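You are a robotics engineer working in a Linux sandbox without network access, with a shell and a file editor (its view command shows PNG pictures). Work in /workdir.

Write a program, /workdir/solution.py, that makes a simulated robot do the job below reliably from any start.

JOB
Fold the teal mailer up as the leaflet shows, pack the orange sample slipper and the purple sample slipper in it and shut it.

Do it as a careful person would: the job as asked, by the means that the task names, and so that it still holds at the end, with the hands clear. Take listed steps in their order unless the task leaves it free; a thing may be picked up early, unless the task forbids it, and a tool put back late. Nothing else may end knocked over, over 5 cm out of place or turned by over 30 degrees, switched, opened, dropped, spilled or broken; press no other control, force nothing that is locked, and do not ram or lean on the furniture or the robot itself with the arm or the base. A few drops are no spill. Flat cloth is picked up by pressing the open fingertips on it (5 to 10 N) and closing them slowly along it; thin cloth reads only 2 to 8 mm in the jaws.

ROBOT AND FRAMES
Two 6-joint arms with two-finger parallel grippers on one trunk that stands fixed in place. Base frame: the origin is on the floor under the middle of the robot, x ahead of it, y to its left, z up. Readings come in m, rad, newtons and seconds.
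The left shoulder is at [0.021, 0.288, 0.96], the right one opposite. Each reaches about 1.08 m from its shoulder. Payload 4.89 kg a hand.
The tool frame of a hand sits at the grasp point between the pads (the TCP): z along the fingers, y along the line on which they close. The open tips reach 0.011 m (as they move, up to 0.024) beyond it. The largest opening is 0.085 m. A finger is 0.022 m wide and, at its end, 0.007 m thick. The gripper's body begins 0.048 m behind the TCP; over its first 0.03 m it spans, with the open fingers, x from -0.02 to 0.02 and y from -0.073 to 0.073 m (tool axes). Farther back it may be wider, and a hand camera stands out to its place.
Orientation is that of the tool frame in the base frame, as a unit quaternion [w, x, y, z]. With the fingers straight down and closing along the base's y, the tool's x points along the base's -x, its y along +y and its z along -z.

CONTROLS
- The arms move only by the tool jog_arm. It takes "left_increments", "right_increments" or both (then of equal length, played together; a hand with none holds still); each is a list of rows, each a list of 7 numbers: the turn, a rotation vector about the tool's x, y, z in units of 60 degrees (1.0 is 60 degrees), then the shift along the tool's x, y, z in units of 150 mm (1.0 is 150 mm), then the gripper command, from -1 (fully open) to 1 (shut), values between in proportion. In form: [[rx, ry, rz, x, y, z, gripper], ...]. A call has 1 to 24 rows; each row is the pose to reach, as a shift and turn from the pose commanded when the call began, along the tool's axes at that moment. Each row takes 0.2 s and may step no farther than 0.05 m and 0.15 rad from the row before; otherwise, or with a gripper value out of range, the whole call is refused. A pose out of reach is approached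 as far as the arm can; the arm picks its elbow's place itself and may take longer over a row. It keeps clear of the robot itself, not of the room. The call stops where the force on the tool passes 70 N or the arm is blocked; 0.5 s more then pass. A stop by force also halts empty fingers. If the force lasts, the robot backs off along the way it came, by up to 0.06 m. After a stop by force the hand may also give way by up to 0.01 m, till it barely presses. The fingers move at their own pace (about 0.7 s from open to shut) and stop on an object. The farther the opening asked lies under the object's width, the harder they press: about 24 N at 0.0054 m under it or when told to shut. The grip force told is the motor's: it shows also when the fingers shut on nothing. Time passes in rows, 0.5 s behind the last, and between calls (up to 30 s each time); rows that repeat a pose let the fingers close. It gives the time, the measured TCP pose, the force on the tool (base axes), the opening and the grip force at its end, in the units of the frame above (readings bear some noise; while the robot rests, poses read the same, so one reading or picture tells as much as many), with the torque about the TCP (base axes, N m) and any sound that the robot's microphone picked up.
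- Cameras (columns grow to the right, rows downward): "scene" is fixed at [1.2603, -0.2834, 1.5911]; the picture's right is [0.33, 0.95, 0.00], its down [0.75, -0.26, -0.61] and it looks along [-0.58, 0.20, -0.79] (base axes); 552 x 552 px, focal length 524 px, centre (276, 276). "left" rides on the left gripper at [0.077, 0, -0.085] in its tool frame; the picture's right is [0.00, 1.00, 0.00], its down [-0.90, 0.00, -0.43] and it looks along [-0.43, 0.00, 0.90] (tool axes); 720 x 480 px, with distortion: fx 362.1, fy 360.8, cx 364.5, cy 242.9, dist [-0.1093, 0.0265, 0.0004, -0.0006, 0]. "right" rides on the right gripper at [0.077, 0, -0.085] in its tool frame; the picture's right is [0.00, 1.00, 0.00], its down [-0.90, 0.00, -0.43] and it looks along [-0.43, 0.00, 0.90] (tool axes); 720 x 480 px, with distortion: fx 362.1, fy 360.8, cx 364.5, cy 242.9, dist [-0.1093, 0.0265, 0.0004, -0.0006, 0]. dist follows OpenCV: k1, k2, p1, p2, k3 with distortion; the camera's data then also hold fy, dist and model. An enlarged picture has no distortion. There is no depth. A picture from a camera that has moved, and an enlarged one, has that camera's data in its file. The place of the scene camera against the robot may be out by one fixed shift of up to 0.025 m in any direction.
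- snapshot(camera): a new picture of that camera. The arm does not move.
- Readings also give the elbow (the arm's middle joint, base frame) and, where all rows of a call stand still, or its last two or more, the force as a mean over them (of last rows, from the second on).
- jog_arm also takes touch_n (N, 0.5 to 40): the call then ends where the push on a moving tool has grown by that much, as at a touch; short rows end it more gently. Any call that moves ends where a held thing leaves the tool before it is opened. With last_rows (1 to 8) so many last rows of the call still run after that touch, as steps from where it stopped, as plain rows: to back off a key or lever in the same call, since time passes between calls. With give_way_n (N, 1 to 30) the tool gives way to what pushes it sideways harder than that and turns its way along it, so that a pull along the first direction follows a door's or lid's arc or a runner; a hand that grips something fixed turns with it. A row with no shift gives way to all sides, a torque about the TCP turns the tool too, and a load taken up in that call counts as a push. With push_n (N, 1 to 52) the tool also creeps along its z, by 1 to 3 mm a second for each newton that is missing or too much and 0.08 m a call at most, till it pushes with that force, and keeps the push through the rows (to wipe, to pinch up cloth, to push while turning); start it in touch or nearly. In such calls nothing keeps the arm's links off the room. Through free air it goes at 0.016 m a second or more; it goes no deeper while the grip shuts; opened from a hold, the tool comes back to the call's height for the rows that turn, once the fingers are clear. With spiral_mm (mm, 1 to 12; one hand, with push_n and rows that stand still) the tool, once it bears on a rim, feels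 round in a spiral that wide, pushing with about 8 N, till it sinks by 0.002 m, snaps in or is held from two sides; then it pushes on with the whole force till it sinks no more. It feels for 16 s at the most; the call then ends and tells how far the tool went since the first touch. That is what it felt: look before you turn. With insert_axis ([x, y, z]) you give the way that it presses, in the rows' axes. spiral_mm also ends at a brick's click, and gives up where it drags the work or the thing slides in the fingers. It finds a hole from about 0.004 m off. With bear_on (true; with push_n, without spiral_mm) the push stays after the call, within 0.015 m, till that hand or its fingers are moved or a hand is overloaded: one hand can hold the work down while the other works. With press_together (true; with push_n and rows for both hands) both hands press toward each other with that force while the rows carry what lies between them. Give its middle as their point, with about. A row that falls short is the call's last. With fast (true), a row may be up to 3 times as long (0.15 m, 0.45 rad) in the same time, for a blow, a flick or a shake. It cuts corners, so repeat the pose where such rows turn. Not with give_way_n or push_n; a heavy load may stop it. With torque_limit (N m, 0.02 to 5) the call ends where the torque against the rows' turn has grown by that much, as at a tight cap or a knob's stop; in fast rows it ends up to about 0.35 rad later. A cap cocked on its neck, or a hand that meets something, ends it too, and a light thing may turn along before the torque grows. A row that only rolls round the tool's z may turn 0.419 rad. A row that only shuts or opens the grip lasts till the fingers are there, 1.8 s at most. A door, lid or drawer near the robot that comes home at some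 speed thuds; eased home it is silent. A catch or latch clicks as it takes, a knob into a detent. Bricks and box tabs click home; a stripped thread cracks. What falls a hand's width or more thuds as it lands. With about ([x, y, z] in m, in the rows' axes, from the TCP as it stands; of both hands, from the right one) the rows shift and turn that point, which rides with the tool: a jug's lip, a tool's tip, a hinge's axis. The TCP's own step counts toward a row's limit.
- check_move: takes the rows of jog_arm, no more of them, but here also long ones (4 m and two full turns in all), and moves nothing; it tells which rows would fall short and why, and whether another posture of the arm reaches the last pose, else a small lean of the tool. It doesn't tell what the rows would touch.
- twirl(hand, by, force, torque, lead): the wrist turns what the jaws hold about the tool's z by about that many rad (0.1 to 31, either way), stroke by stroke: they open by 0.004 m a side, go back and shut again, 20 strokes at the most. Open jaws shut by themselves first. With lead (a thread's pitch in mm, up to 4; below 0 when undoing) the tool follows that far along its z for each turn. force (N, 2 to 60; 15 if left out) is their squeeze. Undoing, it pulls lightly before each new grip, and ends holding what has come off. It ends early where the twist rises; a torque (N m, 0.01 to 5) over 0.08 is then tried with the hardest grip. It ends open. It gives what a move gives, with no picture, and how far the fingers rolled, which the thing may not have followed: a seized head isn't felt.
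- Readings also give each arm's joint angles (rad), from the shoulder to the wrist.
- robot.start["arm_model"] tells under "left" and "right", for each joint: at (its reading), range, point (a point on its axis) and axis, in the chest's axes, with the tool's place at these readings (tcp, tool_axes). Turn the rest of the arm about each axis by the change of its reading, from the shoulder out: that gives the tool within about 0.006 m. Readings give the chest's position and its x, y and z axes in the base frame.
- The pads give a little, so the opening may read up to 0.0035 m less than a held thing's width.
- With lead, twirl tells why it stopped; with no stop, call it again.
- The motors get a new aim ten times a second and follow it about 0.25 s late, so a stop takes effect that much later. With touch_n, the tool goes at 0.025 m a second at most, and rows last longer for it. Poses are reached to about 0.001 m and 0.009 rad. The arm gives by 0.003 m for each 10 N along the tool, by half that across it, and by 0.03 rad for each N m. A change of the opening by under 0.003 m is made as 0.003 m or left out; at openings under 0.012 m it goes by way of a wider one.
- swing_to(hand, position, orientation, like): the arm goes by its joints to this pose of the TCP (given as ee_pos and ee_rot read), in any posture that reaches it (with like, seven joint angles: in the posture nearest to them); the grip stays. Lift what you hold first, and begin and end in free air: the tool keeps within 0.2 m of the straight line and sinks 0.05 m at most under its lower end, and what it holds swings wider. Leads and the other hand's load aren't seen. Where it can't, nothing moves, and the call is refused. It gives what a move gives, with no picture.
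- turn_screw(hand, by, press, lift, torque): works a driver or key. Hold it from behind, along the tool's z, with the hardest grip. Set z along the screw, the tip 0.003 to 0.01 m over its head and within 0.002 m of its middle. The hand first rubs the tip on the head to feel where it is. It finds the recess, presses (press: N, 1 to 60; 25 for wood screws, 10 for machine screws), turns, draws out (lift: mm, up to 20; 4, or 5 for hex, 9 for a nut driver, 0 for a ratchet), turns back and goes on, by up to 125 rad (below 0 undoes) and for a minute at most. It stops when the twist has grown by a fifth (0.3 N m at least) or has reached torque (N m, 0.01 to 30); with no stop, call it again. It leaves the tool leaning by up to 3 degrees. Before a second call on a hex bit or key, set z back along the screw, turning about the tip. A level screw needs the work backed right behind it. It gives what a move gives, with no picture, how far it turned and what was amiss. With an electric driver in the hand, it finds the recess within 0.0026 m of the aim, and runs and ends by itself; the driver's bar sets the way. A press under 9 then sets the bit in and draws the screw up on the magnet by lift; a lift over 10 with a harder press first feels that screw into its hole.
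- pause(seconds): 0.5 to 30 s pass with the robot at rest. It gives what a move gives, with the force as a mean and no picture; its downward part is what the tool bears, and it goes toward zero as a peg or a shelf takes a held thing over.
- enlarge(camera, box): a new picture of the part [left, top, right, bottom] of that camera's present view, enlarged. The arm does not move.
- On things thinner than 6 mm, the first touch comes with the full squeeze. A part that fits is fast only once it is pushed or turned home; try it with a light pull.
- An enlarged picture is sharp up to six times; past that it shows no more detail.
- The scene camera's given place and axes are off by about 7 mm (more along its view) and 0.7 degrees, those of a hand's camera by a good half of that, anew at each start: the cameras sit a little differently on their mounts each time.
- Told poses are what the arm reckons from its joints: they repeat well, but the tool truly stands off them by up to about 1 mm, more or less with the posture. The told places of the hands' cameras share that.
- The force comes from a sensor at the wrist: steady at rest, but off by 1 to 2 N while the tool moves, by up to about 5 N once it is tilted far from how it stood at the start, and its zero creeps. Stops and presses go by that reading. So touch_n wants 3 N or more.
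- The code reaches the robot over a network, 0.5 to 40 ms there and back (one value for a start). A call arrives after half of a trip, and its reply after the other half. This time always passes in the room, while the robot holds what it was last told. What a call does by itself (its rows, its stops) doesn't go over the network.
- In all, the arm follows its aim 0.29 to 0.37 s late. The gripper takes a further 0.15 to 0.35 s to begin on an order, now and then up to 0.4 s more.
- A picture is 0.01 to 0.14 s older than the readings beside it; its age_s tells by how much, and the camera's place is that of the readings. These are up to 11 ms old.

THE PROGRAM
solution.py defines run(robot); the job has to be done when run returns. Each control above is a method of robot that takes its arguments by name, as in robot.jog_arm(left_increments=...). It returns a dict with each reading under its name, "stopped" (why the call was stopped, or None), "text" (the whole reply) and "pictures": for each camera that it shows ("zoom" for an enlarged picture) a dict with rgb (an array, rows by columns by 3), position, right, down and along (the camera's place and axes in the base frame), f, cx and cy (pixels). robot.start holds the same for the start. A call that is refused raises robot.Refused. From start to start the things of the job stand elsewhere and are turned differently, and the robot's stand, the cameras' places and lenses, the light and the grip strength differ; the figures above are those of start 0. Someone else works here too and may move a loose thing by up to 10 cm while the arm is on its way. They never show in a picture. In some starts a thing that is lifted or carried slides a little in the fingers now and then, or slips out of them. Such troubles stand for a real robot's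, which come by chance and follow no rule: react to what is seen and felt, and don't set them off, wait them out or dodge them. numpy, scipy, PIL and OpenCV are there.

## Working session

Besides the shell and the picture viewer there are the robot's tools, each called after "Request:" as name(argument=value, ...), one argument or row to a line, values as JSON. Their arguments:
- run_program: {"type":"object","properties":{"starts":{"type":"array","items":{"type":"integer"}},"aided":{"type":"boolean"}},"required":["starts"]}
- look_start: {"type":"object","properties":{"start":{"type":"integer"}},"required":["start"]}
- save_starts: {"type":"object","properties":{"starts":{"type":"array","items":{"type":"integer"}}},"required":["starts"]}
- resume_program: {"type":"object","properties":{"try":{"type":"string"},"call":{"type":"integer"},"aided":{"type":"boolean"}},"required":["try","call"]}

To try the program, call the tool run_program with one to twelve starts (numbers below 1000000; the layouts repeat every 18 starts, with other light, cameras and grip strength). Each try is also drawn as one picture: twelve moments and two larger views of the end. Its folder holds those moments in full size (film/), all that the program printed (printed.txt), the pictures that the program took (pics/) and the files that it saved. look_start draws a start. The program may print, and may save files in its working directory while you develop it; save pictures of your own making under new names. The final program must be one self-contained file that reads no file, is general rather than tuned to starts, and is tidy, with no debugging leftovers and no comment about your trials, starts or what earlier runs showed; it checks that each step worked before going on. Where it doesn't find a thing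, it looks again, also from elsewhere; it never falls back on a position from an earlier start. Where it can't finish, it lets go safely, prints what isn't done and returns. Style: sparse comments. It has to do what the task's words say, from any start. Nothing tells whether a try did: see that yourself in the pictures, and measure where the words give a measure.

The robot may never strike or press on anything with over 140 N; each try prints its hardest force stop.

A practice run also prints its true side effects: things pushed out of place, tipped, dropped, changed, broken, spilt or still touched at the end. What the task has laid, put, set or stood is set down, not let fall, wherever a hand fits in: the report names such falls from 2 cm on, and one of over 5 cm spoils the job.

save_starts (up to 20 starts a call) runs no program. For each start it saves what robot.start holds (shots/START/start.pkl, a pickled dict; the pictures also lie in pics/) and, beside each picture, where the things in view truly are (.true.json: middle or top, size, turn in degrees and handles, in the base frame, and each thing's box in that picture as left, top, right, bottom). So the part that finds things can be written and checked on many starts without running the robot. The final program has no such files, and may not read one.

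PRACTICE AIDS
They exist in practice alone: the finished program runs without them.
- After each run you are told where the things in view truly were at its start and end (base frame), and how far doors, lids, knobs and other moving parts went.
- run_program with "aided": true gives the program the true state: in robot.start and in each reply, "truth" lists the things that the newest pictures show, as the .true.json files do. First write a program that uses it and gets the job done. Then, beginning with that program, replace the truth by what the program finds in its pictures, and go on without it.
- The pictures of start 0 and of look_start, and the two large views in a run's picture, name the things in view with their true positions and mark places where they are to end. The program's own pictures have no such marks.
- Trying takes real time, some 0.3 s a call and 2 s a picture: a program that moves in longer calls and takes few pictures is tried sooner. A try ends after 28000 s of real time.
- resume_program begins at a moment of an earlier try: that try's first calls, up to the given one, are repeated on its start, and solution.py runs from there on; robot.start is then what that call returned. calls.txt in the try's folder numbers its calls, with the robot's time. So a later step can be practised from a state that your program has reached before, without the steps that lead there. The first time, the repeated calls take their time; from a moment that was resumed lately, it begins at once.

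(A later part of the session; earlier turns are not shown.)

```bash
cd /workdir && cat src/d_views.py src/e_fit.py src/f_sight.py
```

```text
from c_paths import *


class Camera:
    """What has been learnt about one camera: its colour cast and how it truly sits on its mount."""

    def __init__(self, picture, shift, tilt):
        logs = np.log(cv2.blur(picture["rgb"].astype(np.float32), (3, 3)) + 8)
        chroma = np.diff(logs, axis=2)
        self.cast = np.median(chroma[(logs[..., 1] >= np.median(logs)) & (length(chroma) < 0.3)], 0)
        self.seat, self.spread = np.zeros(6), np.repeat([shift, np.radians(tilt)], 3)


class View:
    """One picture, split into layers that tell how teal, orange, purple and light each pixel is."""

    def __init__(self, picture, camera, mount, robot_balls):
        self.camera, self.mount, self.seat, self.seated = camera, mount, None, None
        self.told = frame(np.array(picture["position"]) * 1000,
                          np.c_[picture["right"], picture["down"], picture["along"]])
        self.focal = np.array([picture["f"], picture.get("fy", picture["f"])])
        self.centre = np.array([picture["cx"], picture["cy"]]) - 0.5
        self.dist = np.array(picture.get("dist", np.zeros(5)), float)
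        rgb = cv2.GaussianBlur(picture["rgb"].astype(np.float32), (0, 0), 0.6) + 8
        logs = np.log(rgb)
        green, blue = np.moveaxis(np.diff(logs, axis=2) - camera.cast, 2, 0)
        self.layers = {"teal": np.clip((green - (np.abs(blue) - 0.1).clip(0)) / 0.6, 0, 1),
                       "orange": np.clip(np.minimum((rgb[..., 0] > 250) - green, -blue) / 0.35, 0, 1),
                       "purple": np.clip(np.minimum(-green / 0.12, (blue + 0.3 * green) / 0.28), 0, 1),
                       "tint": rgb[..., 1] - rgb[..., 0] * np.exp(camera.cast[0]),
                       "light": logs.mean(2), "clear": self.unblocked(logs.shape[:2], robot_balls)}

    @property
    def pose(self):
        if self.seat is not self.camera.seat:
            self.seat = self.camera.seat
            fix = frame(self.seat[:3], Rotation.from_rotvec(self.seat[3:]).as_matrix())
            self.seated = self.mount @ fix @ np.linalg.inv(self.mount) @ self.told
        return self.seated

    def rays(self, pixels):
        plain = ((pixels - self.centre) / self.focal).reshape(-1, 1, 2)
        xy = cv2.undistortPoints(plain, np.eye(3), self.dist)[:, 0]
        return unit(np.c_[xy, np.ones(len(xy))]) @ self.pose[:3, :3].T

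    def unblocked(self, shape, balls):
        pixels = np.stack(np.meshgrid(np.arange(1.5, shape[1], 4), np.arange(1.5, shape[0], 4)), -1)
        towards, radii = balls[:, :3] - self.pose[:3, 3], balls[:, 3] * 1.1 + 2
        apart = length(towards) > radii + 15
        limit = np.sqrt(length(towards[apart]) ** 2 - radii[apart] ** 2)
        free = (self.rays(pixels) @ towards[apart].T < limit).all(1).reshape(pixels.shape[:2])
        return cv2.resize(free.astype(np.float32), shape[::-1])

    def without(self, shapes):
        """The same view with these flat, convex shapes left out."""
        view = copy.copy(self)
        view.layers = {**self.layers, "clear": self.layers["clear"].copy()}
        for corners in shapes:
            pixels = self.project(np.linspace(corners, np.roll(corners, 1, 0), 12).reshape(-1, 3))
            pixels = pixels[np.abs(pixels).max(1) < 5000].astype(np.int32)
            if len(pixels) > 2:
                cv2.fillConvexPoly(view.layers["clear"], cv2.convexHull(pixels), 0)
        return view

    def project(self, points):
        T = self.pose
        p = (points - T[:3, 3]) @ T[:3, :3]
        x, y = np.moveaxis(p[..., :2] / np.maximum(p[..., 2:], 1e-3), -1, 0).clip(-30, 30)
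        k1, k2, p1, p2, k3 = self.dist
        r = np.minimum(x * x + y * y, 2.5)
        gain = 1 + r * (k1 + r * (k2 + r * k3)) + 2 * (p1 * y + p2 * x)
        return self.centre + self.focal * np.stack([x * gain + p2 * r, y * gain + p1 * r], -1)

    def read(self, layer, pixels):
        flat = pixels.reshape(-1, 2).astype(np.float32)
        padded = np.vstack([flat, np.zeros((1024 - len(flat) % 1024, 2), np.float32)]).reshape(-1, 1024, 2)
        values = cv2.remap(self.layers[layer], padded, None, cv2.INTER_LINEAR)
        return values.ravel()[:len(flat)].reshape(pixels.shape[:-1])

    def sees(self, pixels):
        return self.read("clear", pixels) > 0.99

    def sample(self, layer, points):
        pixels = self.project(points)
        return self.read(layer, pixels), self.sees(pixels)


def search(views, marks, level, yaws, step=7.0):
    """The upright pose in which these marks (x, y, z, weight) best meet the teal in the pictures, and how well."""
    plane = grid(np.arange(0, 1500, step), np.arange(-1100, 1100, step), [level])[:, :, 0]
    maps, best = {}, (-np.inf, None)
    for z in np.unique(marks[:, 2]):
        teal, seen = np.array([view.sample("teal", plane + UP * z) for view in views]).transpose(1, 0, 2, 3)
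        maps[z] = ((teal * seen).sum(0) / seen.sum(0).clip(1)).astype(np.float32)
    half = int(length(marks[:, :2]).max() / step) + 1
    for yaw in yaws:
        cells, score = np.round(marks[:, :2] @ turn(UP, yaw)[:2, :2].T / step).astype(int) + half, 0
        for z, layer in maps.items():
            kernel = np.zeros((2 * half + 1, 2 * half + 1), np.float32)
            np.add.at(kernel, tuple(cells[marks[:, 2] == z].T), marks[marks[:, 2] == z, 3])
            score = score + cv2.filter2D(layer, -1, kernel, borderType=cv2.BORDER_CONSTANT)
        if score.max() > best[0]:
            best = score.max(), placed(*plane.reshape(-1, 3)[score.argmax()], yaw)
    return best[1], best[0] / marks[:, 3].clip(0).sum()


def find_blank(views, level):
    points = grid(np.arange(-270, 271, 6.0), np.arange(-170, 360, 6.0), [CARD]).reshape(-1, 3)
    distance = card_distance(points, panel_frames({}))
    return search(views, np.c_[points, np.where(distance < 2, 1, -1)][distance < 35], level, range(0, 360, 4))


def find_leaflet(views, box):
    """The leaflet is known by its three rows of three teal drawings."""
    rims = [outline[:, None] + 25 * grid((-1, 1), (-1, 1)).reshape(4, 2) for *_, outline in PANELS.values()]
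    card = [apply(box, np.c_[rim.reshape(-1, 2), np.zeros(rim.size // 2)]) for rim in rims]
    views, level, marks = [view.without(card) for view in views], box[2, 3], []
    for up, weights in ((55, (0.7, 1, 1)), (138, (0.4, 0.4, 0.4)), (222, (1, 0.4, 0.4))):
        for middle, weight in zip((-134, 0, 134), weights):
            marks += [(middle + x, up + t, weight) for x in (-36, -18, 0, 18, 36) for t in (-14, 14)]
            marks += [(middle + x, up + t, -weight) for x, t in ((-66, -14), (66, -14), (-66, 14), (66, 14),
                                                                 (-20, -47), (20, -47))]
    x, up, weight = np.array(marks).T
    return search(views, np.c_[x, up * cos(LEAFLET_SLOPE), up * sin(LEAFLET_SLOPE), weight], level, range(-90, 60, 3))


def leaflet_face(leaflet):
    return apply(leaflet, [(x, t * cos(LEAFLET_SLOPE), t * sin(LEAFLET_SLOPE))
                           for x, t in ((-215, 5), (215, 5), (215, 300), (-215, 300))])


def find_table(views, leaflet):
    """The table's near right corner, with x along its long edge: two lines at which the brightness steps."""
    def contrast(T, along, across):
        points, total, count = apply(T, grid(across, along, [0])[:, :, 0][..., [1, 0, 2]]), 0, 0
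        for view in views:
            pixels = view.project(points)
            light = view.read("light", pixels)
            plain = view.sees(pixels) & (view.read("teal", pixels) < 0.3) & (view.read("orange", pixels) < 0.6)
            both = plain[2:] & plain[:-2]
            total, count = total + (np.abs(light[2:] - light[:-2]).clip(0, 0.3) * both).sum(1), count + both.sum(1)
        return total / (count + 25)

    best, across = (-1,), np.arange(-680, -400, 4.0)
    for yaw in np.arange(-15, 15.1, 0.75):
        score = contrast(leaflet @ placed(0, 0, 0, yaw), np.arange(-330, 450, 10.0), across)
        best = max(best, (score.max(), yaw, across[1:-1][score.argmax()]))
    edge, across = leaflet @ placed(0, 0, 0, best[1]) @ placed(0, best[2], 0, 0), np.arange(-620, -230, 4.0)
    score = contrast(edge @ placed(0, 0, 0, -90), np.arange(-700, -10, 10.0), across)
    peaks = np.flatnonzero((score >= 0.7 * score.max()) & (score >= np.roll(score, 1)) & (score >= np.roll(score, -1)))
    return edge @ placed(across[1:-1][peaks[-1]], 0, 0, 0), min(best[0], score.max())
from d_views import *


EDGE_WORTH = 15


def lineage(name):
    return [name] + lineage(PANELS[name][0]) if name else []


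def rim_points(spacing=7):
    """Points along the panels' edges: their panel, place and outward direction, and whether the card is cut there."""
    rows = []
    for i, (*_, outline) in enumerate(PANELS.values()):
        for a, b in zip(outline, np.roll(outline, -1, 0)):
            n, (dx, dy) = round(length(b - a) / spacing), unit(b - a)
            rows += [[i, *(a + (b - a) * (k + 0.5) / n), CARD / 2, dy, -dx, 0] for k in range(n)]
    rows = np.array(rows)
    x, y = np.abs(rows[:, 1:3].T)
    rows = rows[~((x < 13) & (rows[:, 2] < -130) | (x > 234) & (np.abs(y - 36) < 15))]
    cut = np.min([outside(outline, rows[:, 1:3] + rows[:, 4:6] / 2) for *_, outline in PANELS.values()], 0) > 0
    return rows[:, 0].astype(int), rows[:, 1:4], rows[:, 4:7], cut


class Silhouettes:
    """Scores how well a set of convex shapes covers one colour in the pictures, in square millimetres."""

    def __init__(self, views, gains, place, grain):
        self.sheets = []
        for view, gain in zip(views, gains):
            pixel = length(place - view.pose[:3, 3]) / view.focal[0]
            scale = min(pixel / grain, 1)
            small = cv2.resize(gain * view.layers["clear"], None, fx=scale, fy=scale, interpolation=cv2.INTER_AREA)
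            self.sheets.append((view, scale, small * np.float32(pixel / scale) ** 2))

    def score(self, shapes):
        total, ends = 0, np.cumsum([len(shape) for shape in shapes])[:-1]
        for view, scale, gain in self.sheets:
            pixels = (view.project(np.vstack(shapes)) + 0.5) * scale - 0.5
            low, high = np.clip([pixels.min(0), pixels.max(0) + 2], 0, gain.shape[::-1]).astype(int)
            part = gain[low[1]:high[1], low[0]:high[0]]
            if part.size:
                mask = np.zeros(part.shape, np.uint8)
                for corners in np.split(((pixels - low) * 16).clip(-1e5, 1e5).astype(np.int32), ends):
                    cv2.fillConvexPoly(mask, cv2.convexHull(corners), 1, shift=4)
                total += float((part * mask).sum())
        return total


def climb(score, T, steps, lever, aloft=False):
    """Shifts and turns a level frame for as long as its score grows."""
    best, ways = score(T), np.eye(4)[:3 + aloft]
    for step in steps:
        moves = [placed(x, y, z, np.degrees(a / lever)) for x, y, a, z in np.vstack([ways, -ways]) * step]
        for _ in range(8):
            value, onwards = max(((score(T @ move), T @ move) for move in moves), key=lambda found: found[0])
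            if value <= best:
                break
            best, T = value, onwards
    return T, best


class MailerFit:
    """Matches the mailer's place and folds to the pictures: roughly by its outline, then finely by its edges."""

    NAMES = list(PANELS)
    PANEL, PLACE, OUT, CUT = rim_points()
    CARRIES = np.array([[crease in lineage(name) for name in PANELS] for crease in PANELS])

    def __init__(self, views, box, folds):
        self.views, self.box, self.folds = views, box.copy(), dict(folds)
        self.seen = self.matched = np.zeros(len(PANELS))

    def frames(self):
        return self.box @ np.array(list(panel_frames(self.folds).values()))

    def shapes(self):
        return [apply(T, np.c_[outline, np.full(len(outline), CARD / 2)])
                for T, (*_, outline) in zip(self.frames(), PANELS.values())]

    def edges(self, view, frames, chosen):
        """The rim points that show in a view: as a step from teal to the background, or as a brown line on teal."""
        eye, panel, cut = view.pose[:3, 3], self.PANEL[chosen], self.CUT[chosen]
        R = frames[panel, :3, :3]
        points = np.einsum("nij,nj->ni", R, self.PLACE[chosen]) + frames[panel, :3, 3]
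        out, ray = np.einsum("nij,nj->ni", R, self.OUT[chosen]), unit(points - eye)
        facing, end_on = -(R[..., 2] * ray).sum(1), -(out * ray).sum(1)
        across = unit(out * facing[:, None] - R[..., 2] * end_on[:, None]) * np.sign(facing)[:, None]
        rays, depth = unit(points + across * np.array([-2, 4.5])[:, None, None] - eye), np.full((2, len(points)), np.inf)
        for i, (T, (*_, outline)) in enumerate(zip(frames, PANELS.values())):
            origin, d = (eye - T[:3, 3]) @ T[:3, :3], rays @ T[:3, :3]
            t = (CARD / 2 - origin[2]) / (d[..., 2] + 1e-9)
            hit = (outside(outline, origin[:2] + t[..., None] * d[..., :2]) < 1) & (t > 0) & (panel != i)
            depth[hit] = np.minimum(depth[hit], t[hit])
        step = np.isinf(depth[1]) & (np.abs(facing) > 0.12)
        line = np.isfinite(depth[1]) & cut & (end_on > 0.45) & (np.isfinite(depth[0]) | (np.abs(facing) > 0.12))
        k = (step | line) & (depth.min(0) > length(points - eye) + np.where(line, 4, -8))
        lip = np.where(cut, (R[..., 2] * across).sum(1) * np.sign(facing), 1) * step * CARD / 2
        return panel[k], (points + across * lip[:, None])[k], across[k], step[k]

    def measure(self, view, frames, reach, chosen=slice(None)):
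        """Looks across each edge for where it truly is. Gives panel, point, direction, offset and strength."""
        panel, points, across, step = self.edges(view, frames, chosen)
        s = np.arange(-round(reach / 0.7) - 8, round(reach / 0.7) + 9) * 0.7
        pixels = view.project(points[:, None] + across[:, None] * s[:, None])
        teal, tint, i = view.read("teal", pixels), view.read("tint", pixels), np.arange(8, len(s) - 8)
        response = np.where(step[:, None], teal[:, i - 4] - np.maximum(teal[:, i + 3], teal[:, i + 8]),
                            1.5 * (np.minimum(teal[:, i - 6], teal[:, i + 6]) - teal[:, i]))
        response *= view.sees(pixels[:, i])
        sharp = np.where(step[:, None], tint[:, i - 1] - tint[:, i + 1], teal[:, i - 3] + teal[:, i + 3] - 2 * teal[:, i])
        sharp /= np.abs(sharp).max(1, keepdims=True, initial=1e-6)
        rows, best = np.arange(len(points)), (response.clip(0, 0.7) + 0.2 * sharp - 0.15 * np.abs(s[i]) / reach).argmax(1)
        low, middle, high = (sharp[rows, (best + n).clip(0, len(i) - 1)] for n in (-1, 0, 1))
        offset = s[i][best] + 0.35 * ((high - low) / np.maximum(2 * middle - low - high, 1e-3)).clip(-1.5, 1.5)
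        k = view.sees(pixels[:, len(s) // 2 + np.array([-6, 8])]).all(1)
        return panel[k], points[k], across[k], offset[k], response[rows, best][k]

    def refine(self, reaches=(14, 8, 5, 3, 3), slack=6.0, level=1e-3, cameras=()):
        """Least squares for the place, the folds and, if given, the cameras' seats."""
        creases = [(np.r_[PANELS[name][1], CARD / 2], heading(PANELS[name][2] - 90)) for name in self.NAMES[1:]]
        expected = np.array([self.folds[name] for name in self.NAMES[1:]])
        spread = np.r_[100, 100, level, 0.5, np.where(np.isin(self.NAMES[1:], self.loose()), np.radians(slack), 1e-5),
                       *(c.spread for c in cameras)]
        for reach in reaches:
            frames, found = self.frames(), []
            pivots = np.array([apply(T, point) for T, (point, _) in zip(frames[1:], creases)])
            axes = np.array([T[:3, :3] @ axis for T, (_, axis) in zip(frames[1:], creases)])
            for view in self.views:
                panel, points, across, offset, strength = self.measure(view, frames, reach)
                folding = (np.cross(points[:, None] - pivots, across[:, None]) * axes).sum(2) * self.CARRIES[1:, panel].T
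                seat = -np.c_[across @ view.mount[:3, :3], np.cross(points - view.mount[:3, 3], across) @ view.mount[:3, :3]]
                found.append(np.c_[panel, strength, offset, across, np.cross(points - self.box[:3, 3], across)[:, 2],
                                   folding, *(seat * (c is view.camera) for c in cameras)])
            found = np.vstack(found)
            (panel, strength, offset), J = found.T[:3], found[:, 3:]
            folds = np.array([self.folds[name] for name in self.NAMES[1:]])
            strayed, x = np.r_[0, 0, 0, 0, np.radians(folds - expected), *(c.seat for c in cameras)], np.zeros(len(spread))
            for _ in range(6):
                weight = (strength > 0.35) / (1 + ((offset - J @ x) / (0.3 * reach)) ** 2) ** 2 / max(reach / 3, 1) ** 2
                x = np.linalg.solve((J.T * weight) @ J + np.diag(spread ** -2), (J.T * weight) @ offset - strayed / spread ** 2)
            self.box = placed(*self.box[:3, 3] + x[:3], yaw_of(self.box) + np.degrees(x[3]))
            self.folds.update(zip(self.NAMES[1:], folds + np.degrees(x[4:4 + len(creases)])))
            for camera, change in zip(cameras, x[4 + len(creases):].reshape(-1, 6)):
                camera.seat = camera.seat + change
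        self.seen = np.bincount(panel.astype(int), minlength=len(PANELS))
        self.matched = np.bincount(panel.astype(int), (strength > 0.35) & (np.abs(offset - J @ x) < 2), len(PANELS))
        return self

    @property
    def support(self):
        return self.matched.sum() / (self.seen.sum() + 5)

    @property
    def sound(self):
        loose = np.isin(self.NAMES, self.loose())
        return self.support > 0.75 and (self.matched >= 0.5 * self.seen - 2)[loose].all()

    def loose(self):
        """The creases that are not locked away inside a finished side."""
        locked = [f"{h} {part}" for h in HANDS if min(self.folds[h + " wall"], self.folds[h + " inner"]) > 80
                  for part in ("front ear", "back ear", "strip", "inner")]
        return [name for name in self.NAMES[1:] if name not in locked]

    def scan(self, name, outlines):
        """Tries one crease at all its angles."""
        chosen, last = self.CARRIES[self.NAMES.index(name)][self.PANEL], self.folds[name]

        def score(angle):
            self.folds[name] = angle
            frames = self.frames()
            hits = np.concatenate([self.measure(view, frames, 4, chosen)[4] > 0.35 for view in self.views])
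            return outlines.score(self.shapes()) + EDGE_WORTH * (2 * hits - 1).sum() - abs(angle - last)

        self.folds[name] = max([last, *range(-75 if "ear" in name else 0, 101, 5)], key=score)

    def recover(self, outlines):
        """Finds a mailer that has been moved or is not folded as expected. Gives the match's worth."""
        def score(box):
            return outlines.score([apply(box @ inverse, shape) for shape in shapes])

        for shifts, steps in ((np.arange(-120, 121, 40), (24, 12, 6, 3)), ([0], (6, 3))):
            shapes, inverse = self.shapes(), np.linalg.inv(self.box)
            starts = [self.box @ frame(shift) for shift in grid(shifts, shifts, [0]).reshape(-1, 3)]
            kept, before = self.box, self.refine((4, 3)).support
            self.box = climb(score, max(starts, key=score), steps, 150)[0]
            if self.refine().support < before:
                self.box = kept
            if self.sound:
                break
            for name in self.loose():
                self.scan(name, outlines)
            if self.refine().sound:
                break
        return outlines.score(self.shapes()) + EDGE_WORTH * (2 * self.matched - self.seen).sum()


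def track_mailer(views, guesses):
    """The best match that starts from one of these places and folds; the first is the likeliest."""
    fit = MailerFit(views, *guesses[0]).refine()
    if fit.sound:
        return fit
    gains = [(view.layers["teal"] - 0.5) * (view.layers["orange"] + view.layers["purple"] < 0.5) for view in views]
    outlines, best = Silhouettes(views, gains, fit.box[:3, 3], 2), (-np.inf, None)
    for _, folds in guesses:
        for box in [box for i, (box, _) in enumerate(guesses) if not i or np.abs(box - guesses[0][0]).max() > 0.2]:
            fit = MailerFit(views, box, folds)
            best = max(best, (fit.recover(outlines), fit), key=lambda found: found[0])
    return best[1]


class SlipperFit:
    """Matches a slipper's outline to the patches of its colour. What is teal may hide it."""

    RIM = ((-69, 5), (-65, 14), (-55, 21), (-40, 23), (28, 27), (50, 24), (60, 19), (66, 12), (69, 3))
    SOLE = np.array([(k * x, k * y * side, z) for x, y in RIM for side in (-1, 1) for k, z in ((0.96, 1), (1, 14))])
    STRAP = np.array([(x, half * cos(a), 14 + rise * sin(a)) for x, half, rise in ((-8, 24, 0), (8, 26, 27), (54, 22, 10))
                      for a in range(0, 181, 20)])

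    def __init__(self, views, name, near):
        self.views, self.name = views, name
        colour, open_ = [view.layers[name] for view in views], [1 - view.layers["teal"] * 0.9 for view in views]
        self.colour, self.area, self.gain = (Silhouettes(views, gains, near, 1) for gains in (
            colour, open_, [c - o / 2 for c, o in zip(colour, open_)]))

    def shapes(self, T, margin=0):
        return [apply(T, shape * (1 + margin / np.r_[SLIPPER_HALF, 41])) for shape in (self.SOLE, self.STRAP)]

    def score(self, T):
        return self.gain.score(self.shapes(T))

    def shown(self, T):
        return self.area.score(self.shapes(T)) > 4000

    def overlap(self, T):
        inside, around = (self.colour.score(self.shapes(T, margin)) for margin in (0, 18))
        return inside / (self.area.score(self.shapes(T)) + around - inside + 800)

    def settle(self, T, aloft=False):
        return climb(self.score, T, (4, 2, 1), 50, aloft)[0]

    def patches(self, level):
        found = []
        for view in self.views:
            mask = view.layers[self.name] * view.layers["clear"] > 0.6
            _, _, sizes, middles = cv2.connectedComponentsWithStats(mask.astype(np.uint8))
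            for size, ray in zip(sizes[1:, 4], view.rays(middles)[1:]):
                far = (level + 18 - view.pose[2, 3]) / min(ray[2], -0.1)
                point = view.pose[:3, 3] + far * ray
                if 900 < size * (far / view.focal[0]) ** 2 < 25000 and all(length(point - p) > 25 for p in found):
                    found.append(point)
        return found

    def best(self, places):
        """The best pose near one of these places, whichever way the toe points."""
        found = []
        for place in places:
            T = max((placed(*place, yaw) for yaw in range(0, 360, 20)), key=self.score)
            T = climb(self.score, T, (16, 8), 50)[0]
            if self.overlap(T) > 0.35:
                found.append(max((self.settle(T @ placed(0, 0, 0, yaw)) for yaw in (0, 180)), key=self.score))
        return max(found, key=self.overlap, default=None)
from e_fit import *


class Sight(Motion):
    """Keeps the world up to date from pictures."""

    def __init__(self, robot):
        super().__init__(robot)
        self.cameras = {name: Camera(picture, *((3, 0.3) if name in HANDS else (12, 0.6)))
                        for name, picture in robot.start["pictures"].items()}

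    def eye_at(self, place, camera, lean):
        """The open hand with its camera at this place, leaning to the camera's side."""
        p = pose([0, 0, 0], camera, lean, camera, 85)
        return moved(p, place - tool_axes(p) @ [77, 0, -85 - finger_length(85)])

    def vantage(self, h):
        """Where a hand rests while it is not needed: out of the way and with the mailer in view."""
        target = apply(self.world.box, [0, 20, 60])
        away = bearing(self.arms[h].base - target)
        poses = np.array([
            self.eye_at(target + far * (heading(a) * cos(rise) + UP * sin(rise)), a, 78 - rise)
            for far in (470, 420) for rise in (50, 58, 66) for a in away + SIGN[h] * np.array([15, 0, 30, -15])])
        return poses[np.argmax(np.minimum(self.ease(h, poses), 20))]

    def withdraw(self, h):
        goal = self.vantage(h)
        if length(goal[:3] - self.aim[h][:3]) > 20 or abs(wrap(goal[5] - self.aim[h][5])) > 10:
            self.give_room(h, goal)
            self.travel(h, goal)

    def give_room(self, h, path):
        """Takes the other hand, which must be idle, further off if it is in this one's way."""
        g, balls = OTHER[h], self.arms[h].solve(path)[2]
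        if gap_between(self.arms[g].solve(self.aim[g])[2], balls) > 25:
            return
        poses = np.array([pose([x, -SIGN[g] * y, self.world.table + z], 180, width=85)
                          for z in (340, 460) for y in (330, 430, 540) for x in (400, 300)])
        room = np.minimum(self.ease(g, poses) * 3, [gap_between(b, balls) for b in self.arms[g].solve(poses)[2]])
        self.travel(g, poses[np.argmax(np.minimum(room, 50))])

    def withdraw_both(self):
        for h in sorted(HANDS, key=lambda h: -self.aim[h][2]):
            self.withdraw(h)

    def view(self, camera, around=None):
        """A new picture; with points given, one enlarged round them."""
        if around is None:
            picture = self.call("snapshot", camera=camera)["pictures"][camera]
        else:
            pixels, size = self.scene.project(around), np.array(self.scene.layers["teal"].shape[::-1])
            half = min(np.ptp(pixels, axis=0).max() / 2 + 25, size.min() / 2)
            middle = np.clip((pixels.min(0) + pixels.max(0)) / 2, half, size - half)
            box = np.r_[middle - half, middle + half].astype(int).tolist()
            picture = self.call("enlarge", camera=camera, box=box)["pictures"]["zoom"]
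        balls = np.vstack([self.arms[h].solve(self.measured(h))[2][0] for h in HANDS])
        mount = frame(np.array(picture["position"]) * 1000, self.tool(camera)[:3, :3] if camera in HANDS else np.eye(3))
        return View(picture, self.cameras[camera], mount, balls)

    def overview(self):
        """Raises both hands well over the things on the table and takes a picture with each camera."""
        high = self.arms["left"].base[2] + 220
        self.play({h: [np.r_[self.aim[h][:2], high, self.aim[h][3:]], pose([400, -SIGN[h] * 230, high], 180, 8, 180, 85)]
                   for h in HANDS}, rest=1)
        self.scene = self.view("scene")
        return [self.scene] + [self.view(h) for h in HANDS]

    def round_trip(self):
        """Pictures of the flat blank from all sides, with each wrist turned a different way every time."""
        target, views = apply(self.world.box, [0, 70, 0]), []
        for h in HANDS:
            away = bearing(self.arms[h].base - target)
            for turned in (-80, 80):
                poses = np.array([self.eye_at(target + UP * 470 + heading(away) * back + heading(a) * 110, a, 0)
                                  for back in range(40, 401, 60) for a in away + turned * np.array([1, 0.7])])
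                room = self.ease(h, poses)
                if room.max() > 15:
                    goal = poses[np.argmax(room > 15)]
                    self.give_room(h, goal)
                    self.travel(h, goal)
                    views.append(self.view(h))
            self.withdraw(h)
        return views + self.views()

    def views(self):
        self.withdraw_both()
        return [self.view(h) for h in HANDS] + [self.view("scene", apply(self.world.box, card_outline(self.world.folds)))]
```

```bash
cd /workdir && cat src/g_steps.py
```

```text
from f_sight import *


LIFT_STOPS = (3, 7, 11, 15, 20, 25, 31, 38, 46, 55, 65, 75, 85)
SWAYS = ({"front": 94, "back": 98}, {"front": 82, "back": 82})


def inside(sx):
    return [(sx * x, y) for x in (0, 20, 40) for y in (-25, -10, 5)]


def beside(sx):
    return [(sx * x, y) for x in (145, 158) for y in (-25, -10)]


def side_work():
    return np.vstack([side_edge(1).path(70), roll_path()])


class Folding(Sight):
    """The folds. The hand h works on the mailer's side of the same name while the other one holds it."""

    def on(self, path, h="right"):
        return carried(self.world.box, mirrored(path, SIGN[h]))

    def felt(self, h, zero):
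        return (self.force(h) - zero) @ self.world.box[:3, :3]

    def nudge(self, h, by, width=None, **options):
        self.shift(h, self.world.box[:3, :3] @ by, width, **options)

    def expect(self, h, **folds):
        self.world.folds.update({f"{h} {name}".replace("_", " "): angle for name, angle in folds.items()})

    def best_hold(self, h, spots, work, states):
        """The pose for holding the card down that leaves most room, also to the other hand on its path."""
        leans = [(0, 0)] + [(lean, towards) for lean in (12, 22, 32) for towards in range(0, 360, 45)]
        poses = np.array([pose([x, y, 0], camera, *lean) for x, y in spots for camera in range(0, 360, 45)
                          for lean in leans])
        poses[:, 2] = CARD + np.abs(tool_axes(poses)[:, 2, :2]) @ [11, 4.5]
        room = np.minimum(22.0, self.world.support(self.on(poses)[:, :3]) - 15)
        for state in states:
            k = room > 0
            if k.any():
                room[k] = np.minimum(room[k], self.clearance(
                    h, self.on(poses[k]), None, {**self.world.folds, **state}, ("base",), True))
        theirs = self.arms[OTHER[h]].solve(resample(work, 30, 20))[2].reshape(-1, 4)
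        theirs, best = theirs[theirs[:, 3] > 8.5], (-np.inf, poses[0])
        room -= length(poses[:, 3:5]) / 10
        for i in np.argsort(-room):
            if room[i] <= max(best[0], -5):
                break
            gap = gap_between(self.arms[h].solve(self.on(poses[i]))[2], theirs) - 5
            best = max(best, (min(room[i], gap), poses[i]), key=lambda found: found[0])
        return best[1], best[0]

    def hold(self, h, spots, force, work, states=({},)):
        p, room = self.best_hold(h, spots, work, states)
        if room < -3:
            raise Trouble("no room to hold the mailer down")
        self.press(h, self.on(p), force)

    def press(self, h, p, force):
        """Presses on the card with the shut fingertips, without pushing it sideways."""
        self.travel(h, moved(p, UP * 8))
        zero = self.force(h)
        self.nudge(h, -UP * (8.5 + force / 4), step=6)
        for _ in range(5):
            f = self.felt(h, zero)
            if length(f[:2]) < 2.5 and abs(f[2] - force) < 0.1 * force + 1:
                return
            self.nudge(h, np.r_[f[:2] / 3, np.clip((f[2] - force) / 2.1, -9, 9)], step=6)
        if abs(self.felt(h, zero)[2] - force) > 0.3 * force:
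            raise Trouble("the card is not held down")

    def let_go(self, h):
        p = self.aim[h].copy()
        p[:3] = self.measured(h)[:3]
        self.go(h, moved(p, UP * 2), moved(p, UP * 12), step=8)

    def bite(self, h, touch, normal, force):
        """Feels for the table beside a card's edge, then creeps against the edge until it presses with this force."""
        self.travel(h, moved(touch, normal * 7 + UP * 9))
        zero = self.force(h)
        self.shift(h, -UP * 11, step=5, rest=1)
        self.shift(h, UP * max(self.force(h)[2] - zero[2] - 1.5, 0) / 2.6 - normal * 3.5, step=4, rest=1)
        sliding, f = self.force(h), 0
        while f < force:
            if (touch - self.aim[h])[:3] @ normal > 4 + force / 1.5:
                raise Trouble("the card's edge is not where it was seen")
            self.shift(h, -normal * np.clip((force - f) / 2.5, 1, 1.5 if f < 2 else 3))
            f = (self.force(h) - sliding) @ normal
        return zero

    def lift_edge(self, h, edge, force, stops, bowing=0):
        """Carries a flap's free edge up by friction, pressing it towards its crease all the way."""
        last, reach = edge.state(self.world.folds)
        if last < 2:
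            last, reach = 0, edge.reach
        touch = edge.finger(last, reach)
        zero = self.bite(h, self.on(touch), self.world.box[:3, :3] @ edge.normal, force - 1)
        offset = apply(np.linalg.inv(self.world.box), self.aim[h][:3]) - touch[:3]
        reach, offset = reach + offset @ edge.out, offset - edge.out * (offset @ edge.out)
        for a in [a for a in stops if a > last + 2]:
            f, before = self.felt(h, zero), reach
            if f @ edge.normal < 0.2 * force * cos(last):
                raise Trouble("the flap slipped off the finger")
            wanted = min(force, np.interp(last, [20, 45], [force, 7]))
            reach -= np.clip((wanted - f @ (edge.normal * cos(last) + UP * sin(last))) / 2.8, -0.6, 1.5)
            reach -= bowing * (a - last) * np.interp(a, [0, 20, 46, 60], [0, 1, 1, 0])
            way = np.linspace((last, before), (a, reach), int(np.ceil((a - last) / 5)) + 1)[1:]
            self.go(h, self.on([moved(edge.finger(*w), offset) for w in way]), step=6)
            last = a
        return reach

    def overfold(self, h, path, first):
        """Folds a wall right over, as far as it goes, so that it springs back to upright."""
        self.travel(h, self.on(path([first]), h)[0])
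        zero = self.force(h)
        self.go(h, self.on(path(np.arange(first, 156, 5.0)), h), step=18, rest=1)
        for a in range(160, 201, 5):
            self.go(h, self.on(path([a]), h), step=4)
            if self.felt(h, zero)[2] > (30 if self.measured(h)[2] < self.world.table + 17 else 48):
                break
        self.go(h, self.on(path(np.arange(a, 60, -5.0)), h), step=25)

    def drag(self, h, finger, goal):
        """Slides the flat blank along under one fingertip."""
        self.give_room(h, resample([self.on(finger), carried(goal, finger)], 50))
        self.press(h, self.on(finger), 33)
        self.shift(h, (goal - self.world.box)[:3, 3], step=15, rest=1)
        self.world.box = goal
        self.let_go(h)

    def fold_front(self, h):
        edge = front_edge(SIGN[h])
        work = np.vstack([self.on(edge.path(55)), self.on(front_path(np.arange(20, 181, 20.0)), h)])
        self.hold(OTHER[h], [(x, y) for x in (-15, 15) for y in (22, 34)], 44, work, ({}, {"front": 160}))
        if self.world.folds["front"] < 17:
            self.lift_edge(h, edge, 15, (35, 55))
            self.nudge(h, edge.out * 45, step=20)
            self.world.folds["front"] = 22
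        self.overfold(h, front_path, min(self.world.folds["front"] - 6, 55))
        self.nudge(h, [0, -20, 20])
        self.world.folds["front"] = 88
        for side in HANDS:
            self.expect(side, front_ear=-41)
        self.let_go(OTHER[h])

    def carry(self, h, grip, stops):
        """Takes the mailer by its front wall and slides it through these places."""
        path = [carried(B, grip) for B in stops]
        self.give_room(h, path)
        self.travel(h, self.on(moved(grip, [0, -45 * cos(self.world.folds["front"]), 0], 45)))
        self.go(h, self.on(grip), rest=4)
        self.go(h, path, step=15, degrees=4, rest=1)
        self.world.box = stops[-1]
        self.shift(h, width=40, rest=3)
        self.shift(h, UP * 50)

    def lift_back(self, h):
        edge = back_edge(SIGN[h])
        self.hold(OTHER[h], [(SIGN[h] * x, y) for x in (25, 45) for y in (-15, 0)], 34, self.on(edge.path(85)),
                  ({}, {"back": 85, "lid": 12}))
        self.lift_edge(h, edge, 4.5, LIFT_STOPS, 0.1)
        self.go(h, self.on([moved(edge.finger(a), -UP * 12) for a in range(80, 29, -5)]), step=20)
        self.nudge(h, edge.normal * 25)
        self.world.folds["back"] = 40
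        self.let_go(OTHER[h])

    def fold_back(self, h):
        first = min(self.world.folds["back"] + self.world.folds["lid"] - 6, 70)
        states = [{"back": a, "left back ear": e, "right back ear": e} for a, e in ((90, 0), (120, 0), (140, -20), (160, -75))]
        self.hold(OTHER[h], beside(-SIGN[h]), 35, self.on(back_path(np.arange(first, 181, 15.0)), h), states)
        self.overfold(h, back_path, first)
        self.nudge(h, UP * 40)
        self.world.folds.update(back=92, front=85)
        for side in HANDS:
            self.expect(side, back_ear=-41)
        self.let_go(OTHER[h])

    def fold_ears(self, h):
        self.hold(OTHER[h], inside(-SIGN[h]), 22, self.on(np.vstack([ear_path(1), ear_path(-1)]), h), SWAYS)
        for name, sy in ((h + " back ear", 1), (h + " front ear", -1)):
            if self.world.folds[name] < 80:
                path = self.on(ear_path(sy), h)
                self.travel(h, path[0])
                self.go(h, path, step=15, rest=2)
                self.go(h, path[:-8:-1], moved(path[-8], UP * 45), step=20)
                self.world.folds[name] = 88
        self.let_go(OTHER[h])

    def stand_walls(self, h):
        """Eases the front and back walls in as far as their creases will let them stay."""
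        front, back = self.on([pose([50, y, 45], 270) for y in (-110, -77.5)], h), self.on(upright_path(), h)
        self.hold(OTHER[h], beside(-SIGN[h]), 15, np.vstack([front, back]), SWAYS)
        self.travel(h, front[0])
        self.go(h, front, front[0], step=12)
        self.travel(h, back[0])
        self.go(h, back, step=20, rest=2)
        self.go(h, moved(back[-3], UP * 20), moved(back[-3], UP * 50))
        self.world.folds.update(front=90, back=92)
        self.let_go(OTHER[h])

    def raise_side(self, h):
        r = self.lift_edge(h, side_edge(SIGN[h]), 5, LIFT_STOPS[:-4], 0.11)
        path = self.on([pose([HALF_X + 11 + r * cos(a) + 1.5 * sin(a), np.interp(a, [52, 65], [-12, -40]),
                              r * sin(a) - np.interp(a, [46, 65], [0, 16])], 0) for a in np.arange(50, 76, 5.0)], h)
        self.go(h, path, step=12, rest=2)
        self.go(h, path[::-1], step=20)
        self.nudge(h, [SIGN[h] * 50, 0, 0])
        self.expect(h, wall=27, strip=6, inner=2)

    def roll_side(self, h):
        """Rolls the inner wall over and down, and rocks the pinched walls until the tabs find their slots."""
        def pinch(width, lean, asked=0):
            return self.on(pose([102 - width / 2, 0, 14 + width / 2 * sin(lean)], 270, lean, 0, asked), h)

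        path = self.on(roll_path(), h)
        self.travel(h, path[0])
        self.nudge(OTHER[h], UP * 7)
        self.go(h, path[:-4], step=15)
        self.go(h, path[-4:], step=8, loose=True)
        self.go(h, pinch(29, 0, 29), rest=1, loose=True)
        self.go(h, pinch(27, 0), rest=3, loose=True)
        for lean in (9, 0, 6, -1, 4, 0):
            self.go(h, pinch(max(self.width(h) - 3, 11), lean), degrees=3, rest=1, loose=True)
        for width in (14, 17, 30):
            self.shift(h, width=width, rest=2, loose=True)
        self.nudge(h, UP * 55)

    def fold_side(self, h):
        self.hold(OTHER[h], inside(-SIGN[h]), 30, self.on(side_work(), h), SWAYS)
        if side_edge(SIGN[h]).state(self.world.folds)[0] < 22:
            self.raise_side(h)
        self.roll_side(h)
        self.expect(h, wall=90, strip=90, inner=90)
        ridge = self.on(pose([97, 0, 68], 270), h)
        self.go(h, moved(ridge, UP * 12), rest=3)
        self.go(h, moved(ridge, -UP * 8), step=6, rest=1)
        self.go(h, moved(ridge, UP * 12))
        self.let_go(OTHER[h])

    def fold_wing(self, h):
        self.press(OTHER[h], self.on(WALL_TOP, h), 28)
        path = self.on(wing_path(), h)
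        self.travel(h, path[0])
        self.go(h, path, step=12, rest=2)
        self.go(h, path[:-9:-1], step=20)
        self.nudge(h, [SIGN[h] * 30, -10, 20])
        self.expect(h, wing=90)
        self.let_go(OTHER[h])

    def back_up(self, h):
        """Stands the other hand behind the back wall, so that the mailer cannot slide away."""
        self.travel(OTHER[h], self.on(moved(BACKSTOP, [0, 8, 0]), h))
        self.go(OTHER[h], self.on(BACKSTOP, h))

    def fold_tuck(self, h):
        self.back_up(h)
        path = self.on(tuck_path(self.world.folds["lid"] + self.world.folds["back"] - 90), h)
        self.travel(h, path[0])
        self.go(h, path[1:], step=8, rest=1)
        self.go(h, path[:4:-1], moved(path[5], UP * 40), step=15)
        self.world.folds.update(lid=15, tuck=55)

    def shut_lid(self, h):
        if self.world.folds["tuck"] < 35:
            self.fold_tuck(h)
        else:
            self.back_up(h)
        path = self.on(shutting_path(0), h)
        self.travel(h, moved(path[0], UP * 10), ("lid", "tuck"))
        for p in path:
            self.go(h, p, step=8, loose=True)
        self.nudge(h, -UP * 9, step=4)
        self.nudge(h, UP * 30, width=0)
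        self.world.folds.update(lid=90, tuck=90)
        self.go(h, self.on(moved(LID_TOP, UP * 30)))
        self.go(h, self.on([moved(LID_TOP, UP * z) for z in (4, -7)]), step=6, rest=1)
        self.nudge(h, UP * 60)
        self.nudge(OTHER[h], [0, 15, 10])
```

```bash
cd /workdir && cat src/h_plan.py src/i_pack.py src/j_job.py
```

```text
from g_steps import *


def between(A, B, count=14, bulge=(0, 0), pace=1.0):
    """Places on the way from A to B, with the way bent by the bulge and the turn made early or late."""
    turned = wrap(yaw_of(B) - yaw_of(A))
    return [placed(*(A[:3, 3] + (B - A)[:3, 3] * s + np.r_[bulge, 0] * sin(180 * s)), yaw_of(A) + turned * s ** pace)
            for s in np.linspace(0, 1, count)]


def tasks():
    """For each fold: poses of the working hand, taken to be the right one, and a pose of the holding hand."""
    middle = pose([-20, -10, 5], 225, 15, 180)
    aside = pose([-152, -15, 8], 225, 25, 180)
    return {
        "front": (np.vstack([front_edge(1).path(55)[::2], front_path([12, 60, 170])]), pose([0, 28, 5], 135, 22, 90)),
        "lift back": (back_edge(1).path(85)[::2], moved(middle, [50, 0, 0])),
        "back": (back_path([32, 70, 110, 170]), aside),
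        "ears": (np.vstack([ear_path(1)[[0, 3, 5, 8, 12, 19]], ear_path(-1)[::6]]), middle),
        "stand": (upright_path()[::6], aside),
        "side": (side_work()[::4], middle),
        "wing": (wing_path()[::6], WALL_TOP),
        "shut": (np.vstack([tuck_path(0)[::11], shutting_path(0)[[0, 2, 4, 9, 13]]]), BACKSTOP),
    }


class Planning(Folding):
    """Chooses where on the table the work is done, and by which hand."""

    TASKS = tasks()

    def ease_of(self, task, h, places):
        eases, balls = [], []
        for hand, path in zip((h, OTHER[h]), self.TASKS[task]):
            poses = np.vstack([carried(B, mirrored(path, SIGN[h])) for B in places])
            eases.append(self.ease(hand, poses, SLIPPERS).reshape(len(places), -1).min(1))
            balls.append(self.arms[hand].solve(poses)[2].reshape(len(places), -1, 4))
        apart = [gap_between(*pair) + {"shut": -5, "wing": 12}.get(task, 45) for pair in zip(*balls)]
        return np.minimum.reduce(eases + [apart, self.world.support(poses[:, :3]) - 25])

    def lie_of(self, places, folds, avoid=()):
        """How much room the mailer has in each of these places, and how well its base lies on the table."""
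        outline, base = card_outline(folds), np.c_[PANELS["base"][3], np.zeros(4)]
        points = np.array([apply(B, outline) for B in places])
        others = [name for name in SLIPPERS if name not in avoid]
        room = np.minimum(self.world.room_distance(points) - 15, self.world.slipper_distance(points, others))
        return room.min(1), self.world.support(np.array([apply(B, base) for B in places])).min(1)

    def discomfort(self, places, todo, start):
        """Adds up how far each of these folds, made by the better of its hands, falls short of easy."""
        total = np.array(start, float)
        for task, hands in todo:
            k = np.flatnonzero(total < total.min() + 120)
            ease = np.max([self.ease_of(task, h, [places[i] for i in k]) for h in hands], 0)
            total[np.setdiff1d(np.arange(len(total)), k)] = np.inf
            total[k] += (22 - ease).clip(0) ** 2 / 25
        return total

    def working_place(self, todo, avoid):
        folds = {**self.world.folds, "front": 90}
        places = [placed(*apply(self.world.corner, [u, v, 0]), yaw) for u in range(150, 421, 25)
                  for v in range(120, 421, 25) for yaw in range(-130, -59, 10)]
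        room, support = self.lie_of(places, folds, avoid)
        places = [B for B, r, s in zip(places, room, support) if r > 15 and s > 15]
        if not places:
            raise Trouble("there is no free place on the table to work in")
        awkward = [length(B[:2, 3] - [520, 0]) / 25 + abs(wrap(yaw_of(B) + 90 - bearing(B[:2, 3]) / 2)) / 4 for B in places]
        return places[np.argmin(self.discomfort(places, todo, awkward))]

    def way_to_carry(self, start, goal, avoid):
        """The hand, its grip on the front wall and the places through which it takes the mailer."""
        folds, best = {**self.world.folds, "front": 90}, (-np.inf,)
        ends = [np.minimum(found.min(), cap) for found, cap in zip(self.lie_of([start, goal], folds, avoid), (12, 0))]
        bulges = sorted(grid(*[(-100, -50, 0, 50, 100)] * 2).reshape(-1, 2), key=length)
        for stops in (between(start, goal, 14, bulge, pace) for bulge in bulges for pace in (1, 0.7, 1.5)):
            lie = min(found.min() - end for found, end in zip(self.lie_of(stops, folds, avoid), ends))
            if lie > best[0]:
                for h in HANDS:
                    for grip in (pose([0, -HALF_Y, 36], camera) for camera in (0, 180)):
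                        ease = self.ease(h, [carried(B, grip) for B in stops], SLIPPERS).min() - 10
                        best = max(best, (min(lie, ease), ease, h, grip, stops), key=lambda found: found[:2])
            if best[0] > -1:
                break
        return best[0], best[2:]

    def front_place(self, goal, avoid):
        """Where the blank has to be slid for the front wall's fold, and the way on from there."""
        box, shifts = self.world.box, grid(np.arange(-330, 61, 30), np.arange(-300, 391, 30), [0]).reshape(-1, 3)
        places = [frame(shift) @ box for shift in shifts]
        room, support = self.lie_of(places, self.world.folds, avoid)
        least = min(self.lie_of([box], self.world.folds, avoid)[0][0], 12) - 1
        places = [B for B, r, s in zip(places, room, support) if r > least and s > -15]
        score = np.minimum(self.ease_of("front", "right", places), 20) - [length((B - box)[:3, 3]) / 30 for B in places]
        best = (-np.inf,)
        for i in np.argsort(-score)[:15]:
            if score[i] <= best[0]:
                break
            sliding = self.lie_of(between(box, places[i], 8), self.world.folds, avoid)[0].min() - least
            carrying, way = self.way_to_carry(places[i], goal, avoid)
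            best = max(best, (score[i] + min(sliding, carrying + 1, 0), places[i], way), key=lambda found: found[0])
        return best[1:]

    def way_to_drag(self, goal):
        fingers = [(h, pose([0, 58, CARD], camera)) for h in HANDS for camera in range(0, 360, 90)]
        return max(fingers, key=lambda f: self.ease(f[0], [carried(B, f[1]) for B in between(self.world.box, goal, 5)]).min())

    def working_space(self, place, todo):
        """Balls that cover the hands at work on a mailer in this place."""
        balls = [self.arms[hand].solve(carried(place, mirrored(path, SIGN[h])))[2].reshape(-1, 4)
                 for task, hands in todo for h in hands for hand, path in zip((h, OTHER[h]), self.TASKS[task])]
        return np.vstack(balls)

    def free_places(self, name, balls):
        """Places for a slipper that keep clear of these balls, of the other things and of the table's edges."""
        world, places, room = self.world, [], []
        rim = grid(np.linspace(-1, 1, 5), (-1, 1), [0]).reshape(-1, 3) * [*SLIPPER_HALF, 0]
        balls = balls[balls[:, 2] - balls[:, 3] < world.table + 80]
        for u, v, yaw in grid(np.arange(50, 720, 30), np.arange(50, 720, 30), np.arange(0, 180, 45)).reshape(-1, 3):
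            T = world.corner @ placed(u, v, 0, yaw)
            places.append(T)
            room.append((slipper_gap(T, balls[:, :3]) - balls[:, 3]).min() - 10)
        points = np.array([apply(T, rim) for T in places])
        room = np.minimum.reduce([room, world.support(points).min(1) - 5, world.room_distance(points).min(1) - 25,
                                  world.slipper_distance(points, (name,)).min(1) - 30]).clip(None, 15)
        return [T for T, r in zip(places, room) if r >= room.max() - 3]
from h_plan import *


SLOTS = (32, -29)


class Packing(Planning):
    """Moves the slippers."""

    GRIPS, GRIP_COSTS = slipper_grips()

    def grip_ease(self, h, name, place, grips):
        far_off = pose([200, -SIGN[OTHER[h]] * 800, 1400], 180)
        ease = self.clearance(h, carried(place, grips), far_off, skip=(name,), blunt=True)
        near = [grips, moved(grips, UP * 20), moved(grips, -45 * tool_axes(grips)[..., 2])]
        return np.minimum(ease, self.ease(h, carried(place, np.vstack(near)), SLIPPERS).reshape(3, -1).min(0) + 6)

    def best_grip(self, name, start, goals):
        """The hand, grip and goal with which a slipper is best taken from its start to one of these goals."""
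        best = (0, None)
        for h in HANDS:
            taking = np.minimum(self.grip_ease(h, name, start, self.GRIPS), 10)
            k = np.flatnonzero(taking > 1)
            for goal in goals if len(k) else ():
                ease = np.minimum(taking[k], self.grip_ease(h, name, goal, moved(self.GRIPS[k], width=58)))
                score = np.where(ease > 1, 30 + ease - self.GRIP_COSTS[k], 0)
                best = max(best, (score.max(), (h, self.GRIPS[k[score.argmax()]], goal)), key=lambda found: found[0])
        return best[1]

    def move_slipper(self, name, h, grip, goal):
        start, arm = self.world.slippers[name], self.arms[h]
        take, put = carried(start, grip), carried(goal, moved(grip, width=28))
        over = moved(put, UP * (85 if goal[2, 3] > self.world.table + 2 else 20))
        self.give_room(h, resample([moved(take, UP * 60), over], 60, 30))
        self.travel(h, moved(take, -40 * tool_axes(take)[:, 2]), (name,))
        self.go(h, take, step=12, rest=1)
        self.shift(h, width=28, rest=4)
        self.shift(h, UP * 20, step=12)
        tcp, R = tcp_of(take)
        sole = apply(start, grid(np.linspace(-55, 55, 5), (-13, 13), [15]).reshape(-1, 3))
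        arm.load = np.c_[(sole - tcp) @ R, np.full(len(sole), 15)]
        try:
            self.travel(h, over, (name,))
        finally:
            arm.load = arm.load[:0]
        self.go(h, moved(put, UP * 10), step=15)
        self.go(h, put, step=5, rest=1)
        self.world.slippers[name] = goal
        self.shift(h, width=min(self.width(h) + 24, 85), rest=3, loose=True)
        self.shift(h, -45 * tool_axes(put)[:, 2], step=20)

    def set_aside(self, name, balls, onwards=()):
        """Moves a slipper to the nearest free place; with goals given, to one from which it can go on to them."""
        start = self.world.slippers[name]
        places = sorted(self.free_places(name, balls), key=lambda T: length((T - start)[:3, 3]))
        places = [T for T in places if min(length((T[:3, 3] - arm.base)[:2]) for arm in self.arms.values()) < 800]
        for place in places[:60:2]:
            for goal in (place, place @ placed(0, 0, 0, 180)):
                move = self.best_grip(name, start, [goal])
                if move and (not onwards or self.best_grip(name, goal, onwards)):
                    return self.move_slipper(name, *move)
        raise Trouble(f"the {name} slipper cannot be reached")

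    def packed(self, name):
        p = (np.linalg.inv(self.world.box) @ self.world.slippers[name])[:3, 3]
        return abs(p[0]) < 35 and abs(p[1]) < 50

    def pack(self, name):
        taken = [(np.linalg.inv(self.world.box) @ T)[1, 3] for other, T in self.world.slippers.items()
                 if other != name and self.packed(other)]
        y = SLOTS[bool(taken and taken[0] > 0)]
        goals = [self.world.box @ placed(-12 * cos(yaw), y, CARD + 0.5, yaw) for yaw in (0, 180)]
        move = self.best_grip(name, self.world.slippers[name], goals)
        if move:
            return self.move_slipper(name, *move)
        card = apply(self.world.box, card_outline(self.world.folds))
        self.set_aside(name, np.c_[card, np.full(len(card), 45)], goals)
from i_pack import *


FOLDS = ([(task, (h,)) for task in ("ears", "side", "wing") for h in HANDS]
         + [(task, HANDS) for task in ("lift back", "back", "stand", "shut")])


class Job(Packing):
    def step(self, what, done, action, tries=3):
        for _ in range(tries):
            if done():
                return
            try:
                action()
            except (Trouble, self.robot.Refused) as trouble:
                print(f"{what}: {trouble}")
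                self.come_free()
            self.look()
        if not done():
            raise Trouble(what + " did not work")

    def come_free(self):
        for h in sorted(HANDS, key=lambda h: -self.aim[h][2]):
            self.adopt(h)
            if self.aim[h][2] < self.world.table + 280:
                if self.width(h) > 1.5:
                    self.shift(h, width=min(self.width(h) + 16, 85), rest=3, loose=True)
                self.shift(h, UP * 4 - 25 * tool_axes(self.aim[h])[:, 2], step=10, loose=True)

    def lay_out(self):
        """Decides where to work and takes a slipper that lies there out of the way."""
        world = self.world
        far = [name for name, T in world.slippers.items() if length(T[:2, 3]) > 780]
        self.place = self.working_place(FOLDS, far)
        self.first_place, (_, _, stops) = self.front_place(self.place, far)
        card = np.vstack([apply(B, card_outline({})) for B in between(world.box, self.first_place, 6)]
                         + [apply(B, card_outline({"front": 90, "left front ear": -45, "right front ear": -45}))
                            for B in stops])
        balls = np.vstack([np.c_[card, np.full(len(card), 10)], self.working_space(self.place, FOLDS),
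                           self.working_space(self.first_place, [("front", ("right",))])])
        for name in set(SLIPPERS) - set(far):
            self.step(f"moving the {name} slipper aside",
                      lambda: (slipper_gap(world.slippers[name], balls[:, :3]) - balls[:, 3]).min() > 0,
                      lambda: self.set_aside(name, balls))

    def near(self, place, within):
        return length((place - self.world.box)[:2, 3]) + 3 * abs(wrap(yaw_of(place) - yaw_of(self.world.box))) < within

    def fold(self, what, done, task, hands, action):
        """Makes one fold, after moving the mailer if it lies where that fold cannot be made."""
        def attempt():
            ease, h = max((min(self.ease_of(task, h, [self.world.box])[0], 25), h) for h in hands)
            if ease < 0:
                place = self.working_place([(task, hands)] * 6 + self.todo, SLIPPERS)
                if not self.near(place, 15):
                    return self.carry(*self.way_to_carry(self.world.box, place, SLIPPERS)[1])
            action(h)

        self.step(what, done, attempt, 4)
        self.todo = [entry for entry in self.todo if entry != (task, hands)]

    def work(self):
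        world, folds, self.todo = self.world, self.world.folds, FOLDS
        self.survey()
        self.lay_out()
        self.step("sliding the blank", lambda: length((self.first_place - world.box)[:2, 3]) < 20,
                  lambda: self.drag(*self.way_to_drag(self.first_place), self.first_place))
        self.step("folding the front wall", lambda: folds["front"] > 86, lambda: self.fold_front("right"))
        self.step("turning the blank", lambda: self.near(self.place, 25),
                  lambda: self.carry(*self.way_to_carry(world.box, self.place, SLIPPERS)[1]))
        self.fold("lifting the back wall", lambda: folds["back"] > 22, "lift back", HANDS, self.lift_back)
        self.fold("folding the back wall", lambda: folds["back"] > 86, "back", HANDS, self.fold_back)
        for h in HANDS:
            self.fold(f"folding the {h} ears", lambda: min(folds[h + " front ear"], folds[h + " back ear"]) >= 80,
                      "ears", (h,), self.fold_ears)
        self.fold("standing the walls upright", lambda: min(folds["front"], folds["back"]) > 87,
                  "stand", HANDS, self.stand_walls)
        for h in HANDS:
            self.fold(f"folding the {h} side", lambda: folds[h + " wall"] > 80, "side", (h,), self.fold_side)
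        for name in sorted(SLIPPERS, key=lambda name: -length(world.slippers[name][:2, 3])):
            self.step(f"packing the {name} slipper", lambda: self.packed(name), lambda: self.pack(name), 6)
        for h in HANDS:
            self.fold(f"folding the {h} wing", lambda: folds[h + " wing"] > 84, "wing", (h,), self.fold_wing)
        self.fold("shutting the lid", lambda: folds["lid"] > 85, "shut", HANDS, self.shut_lid)
```

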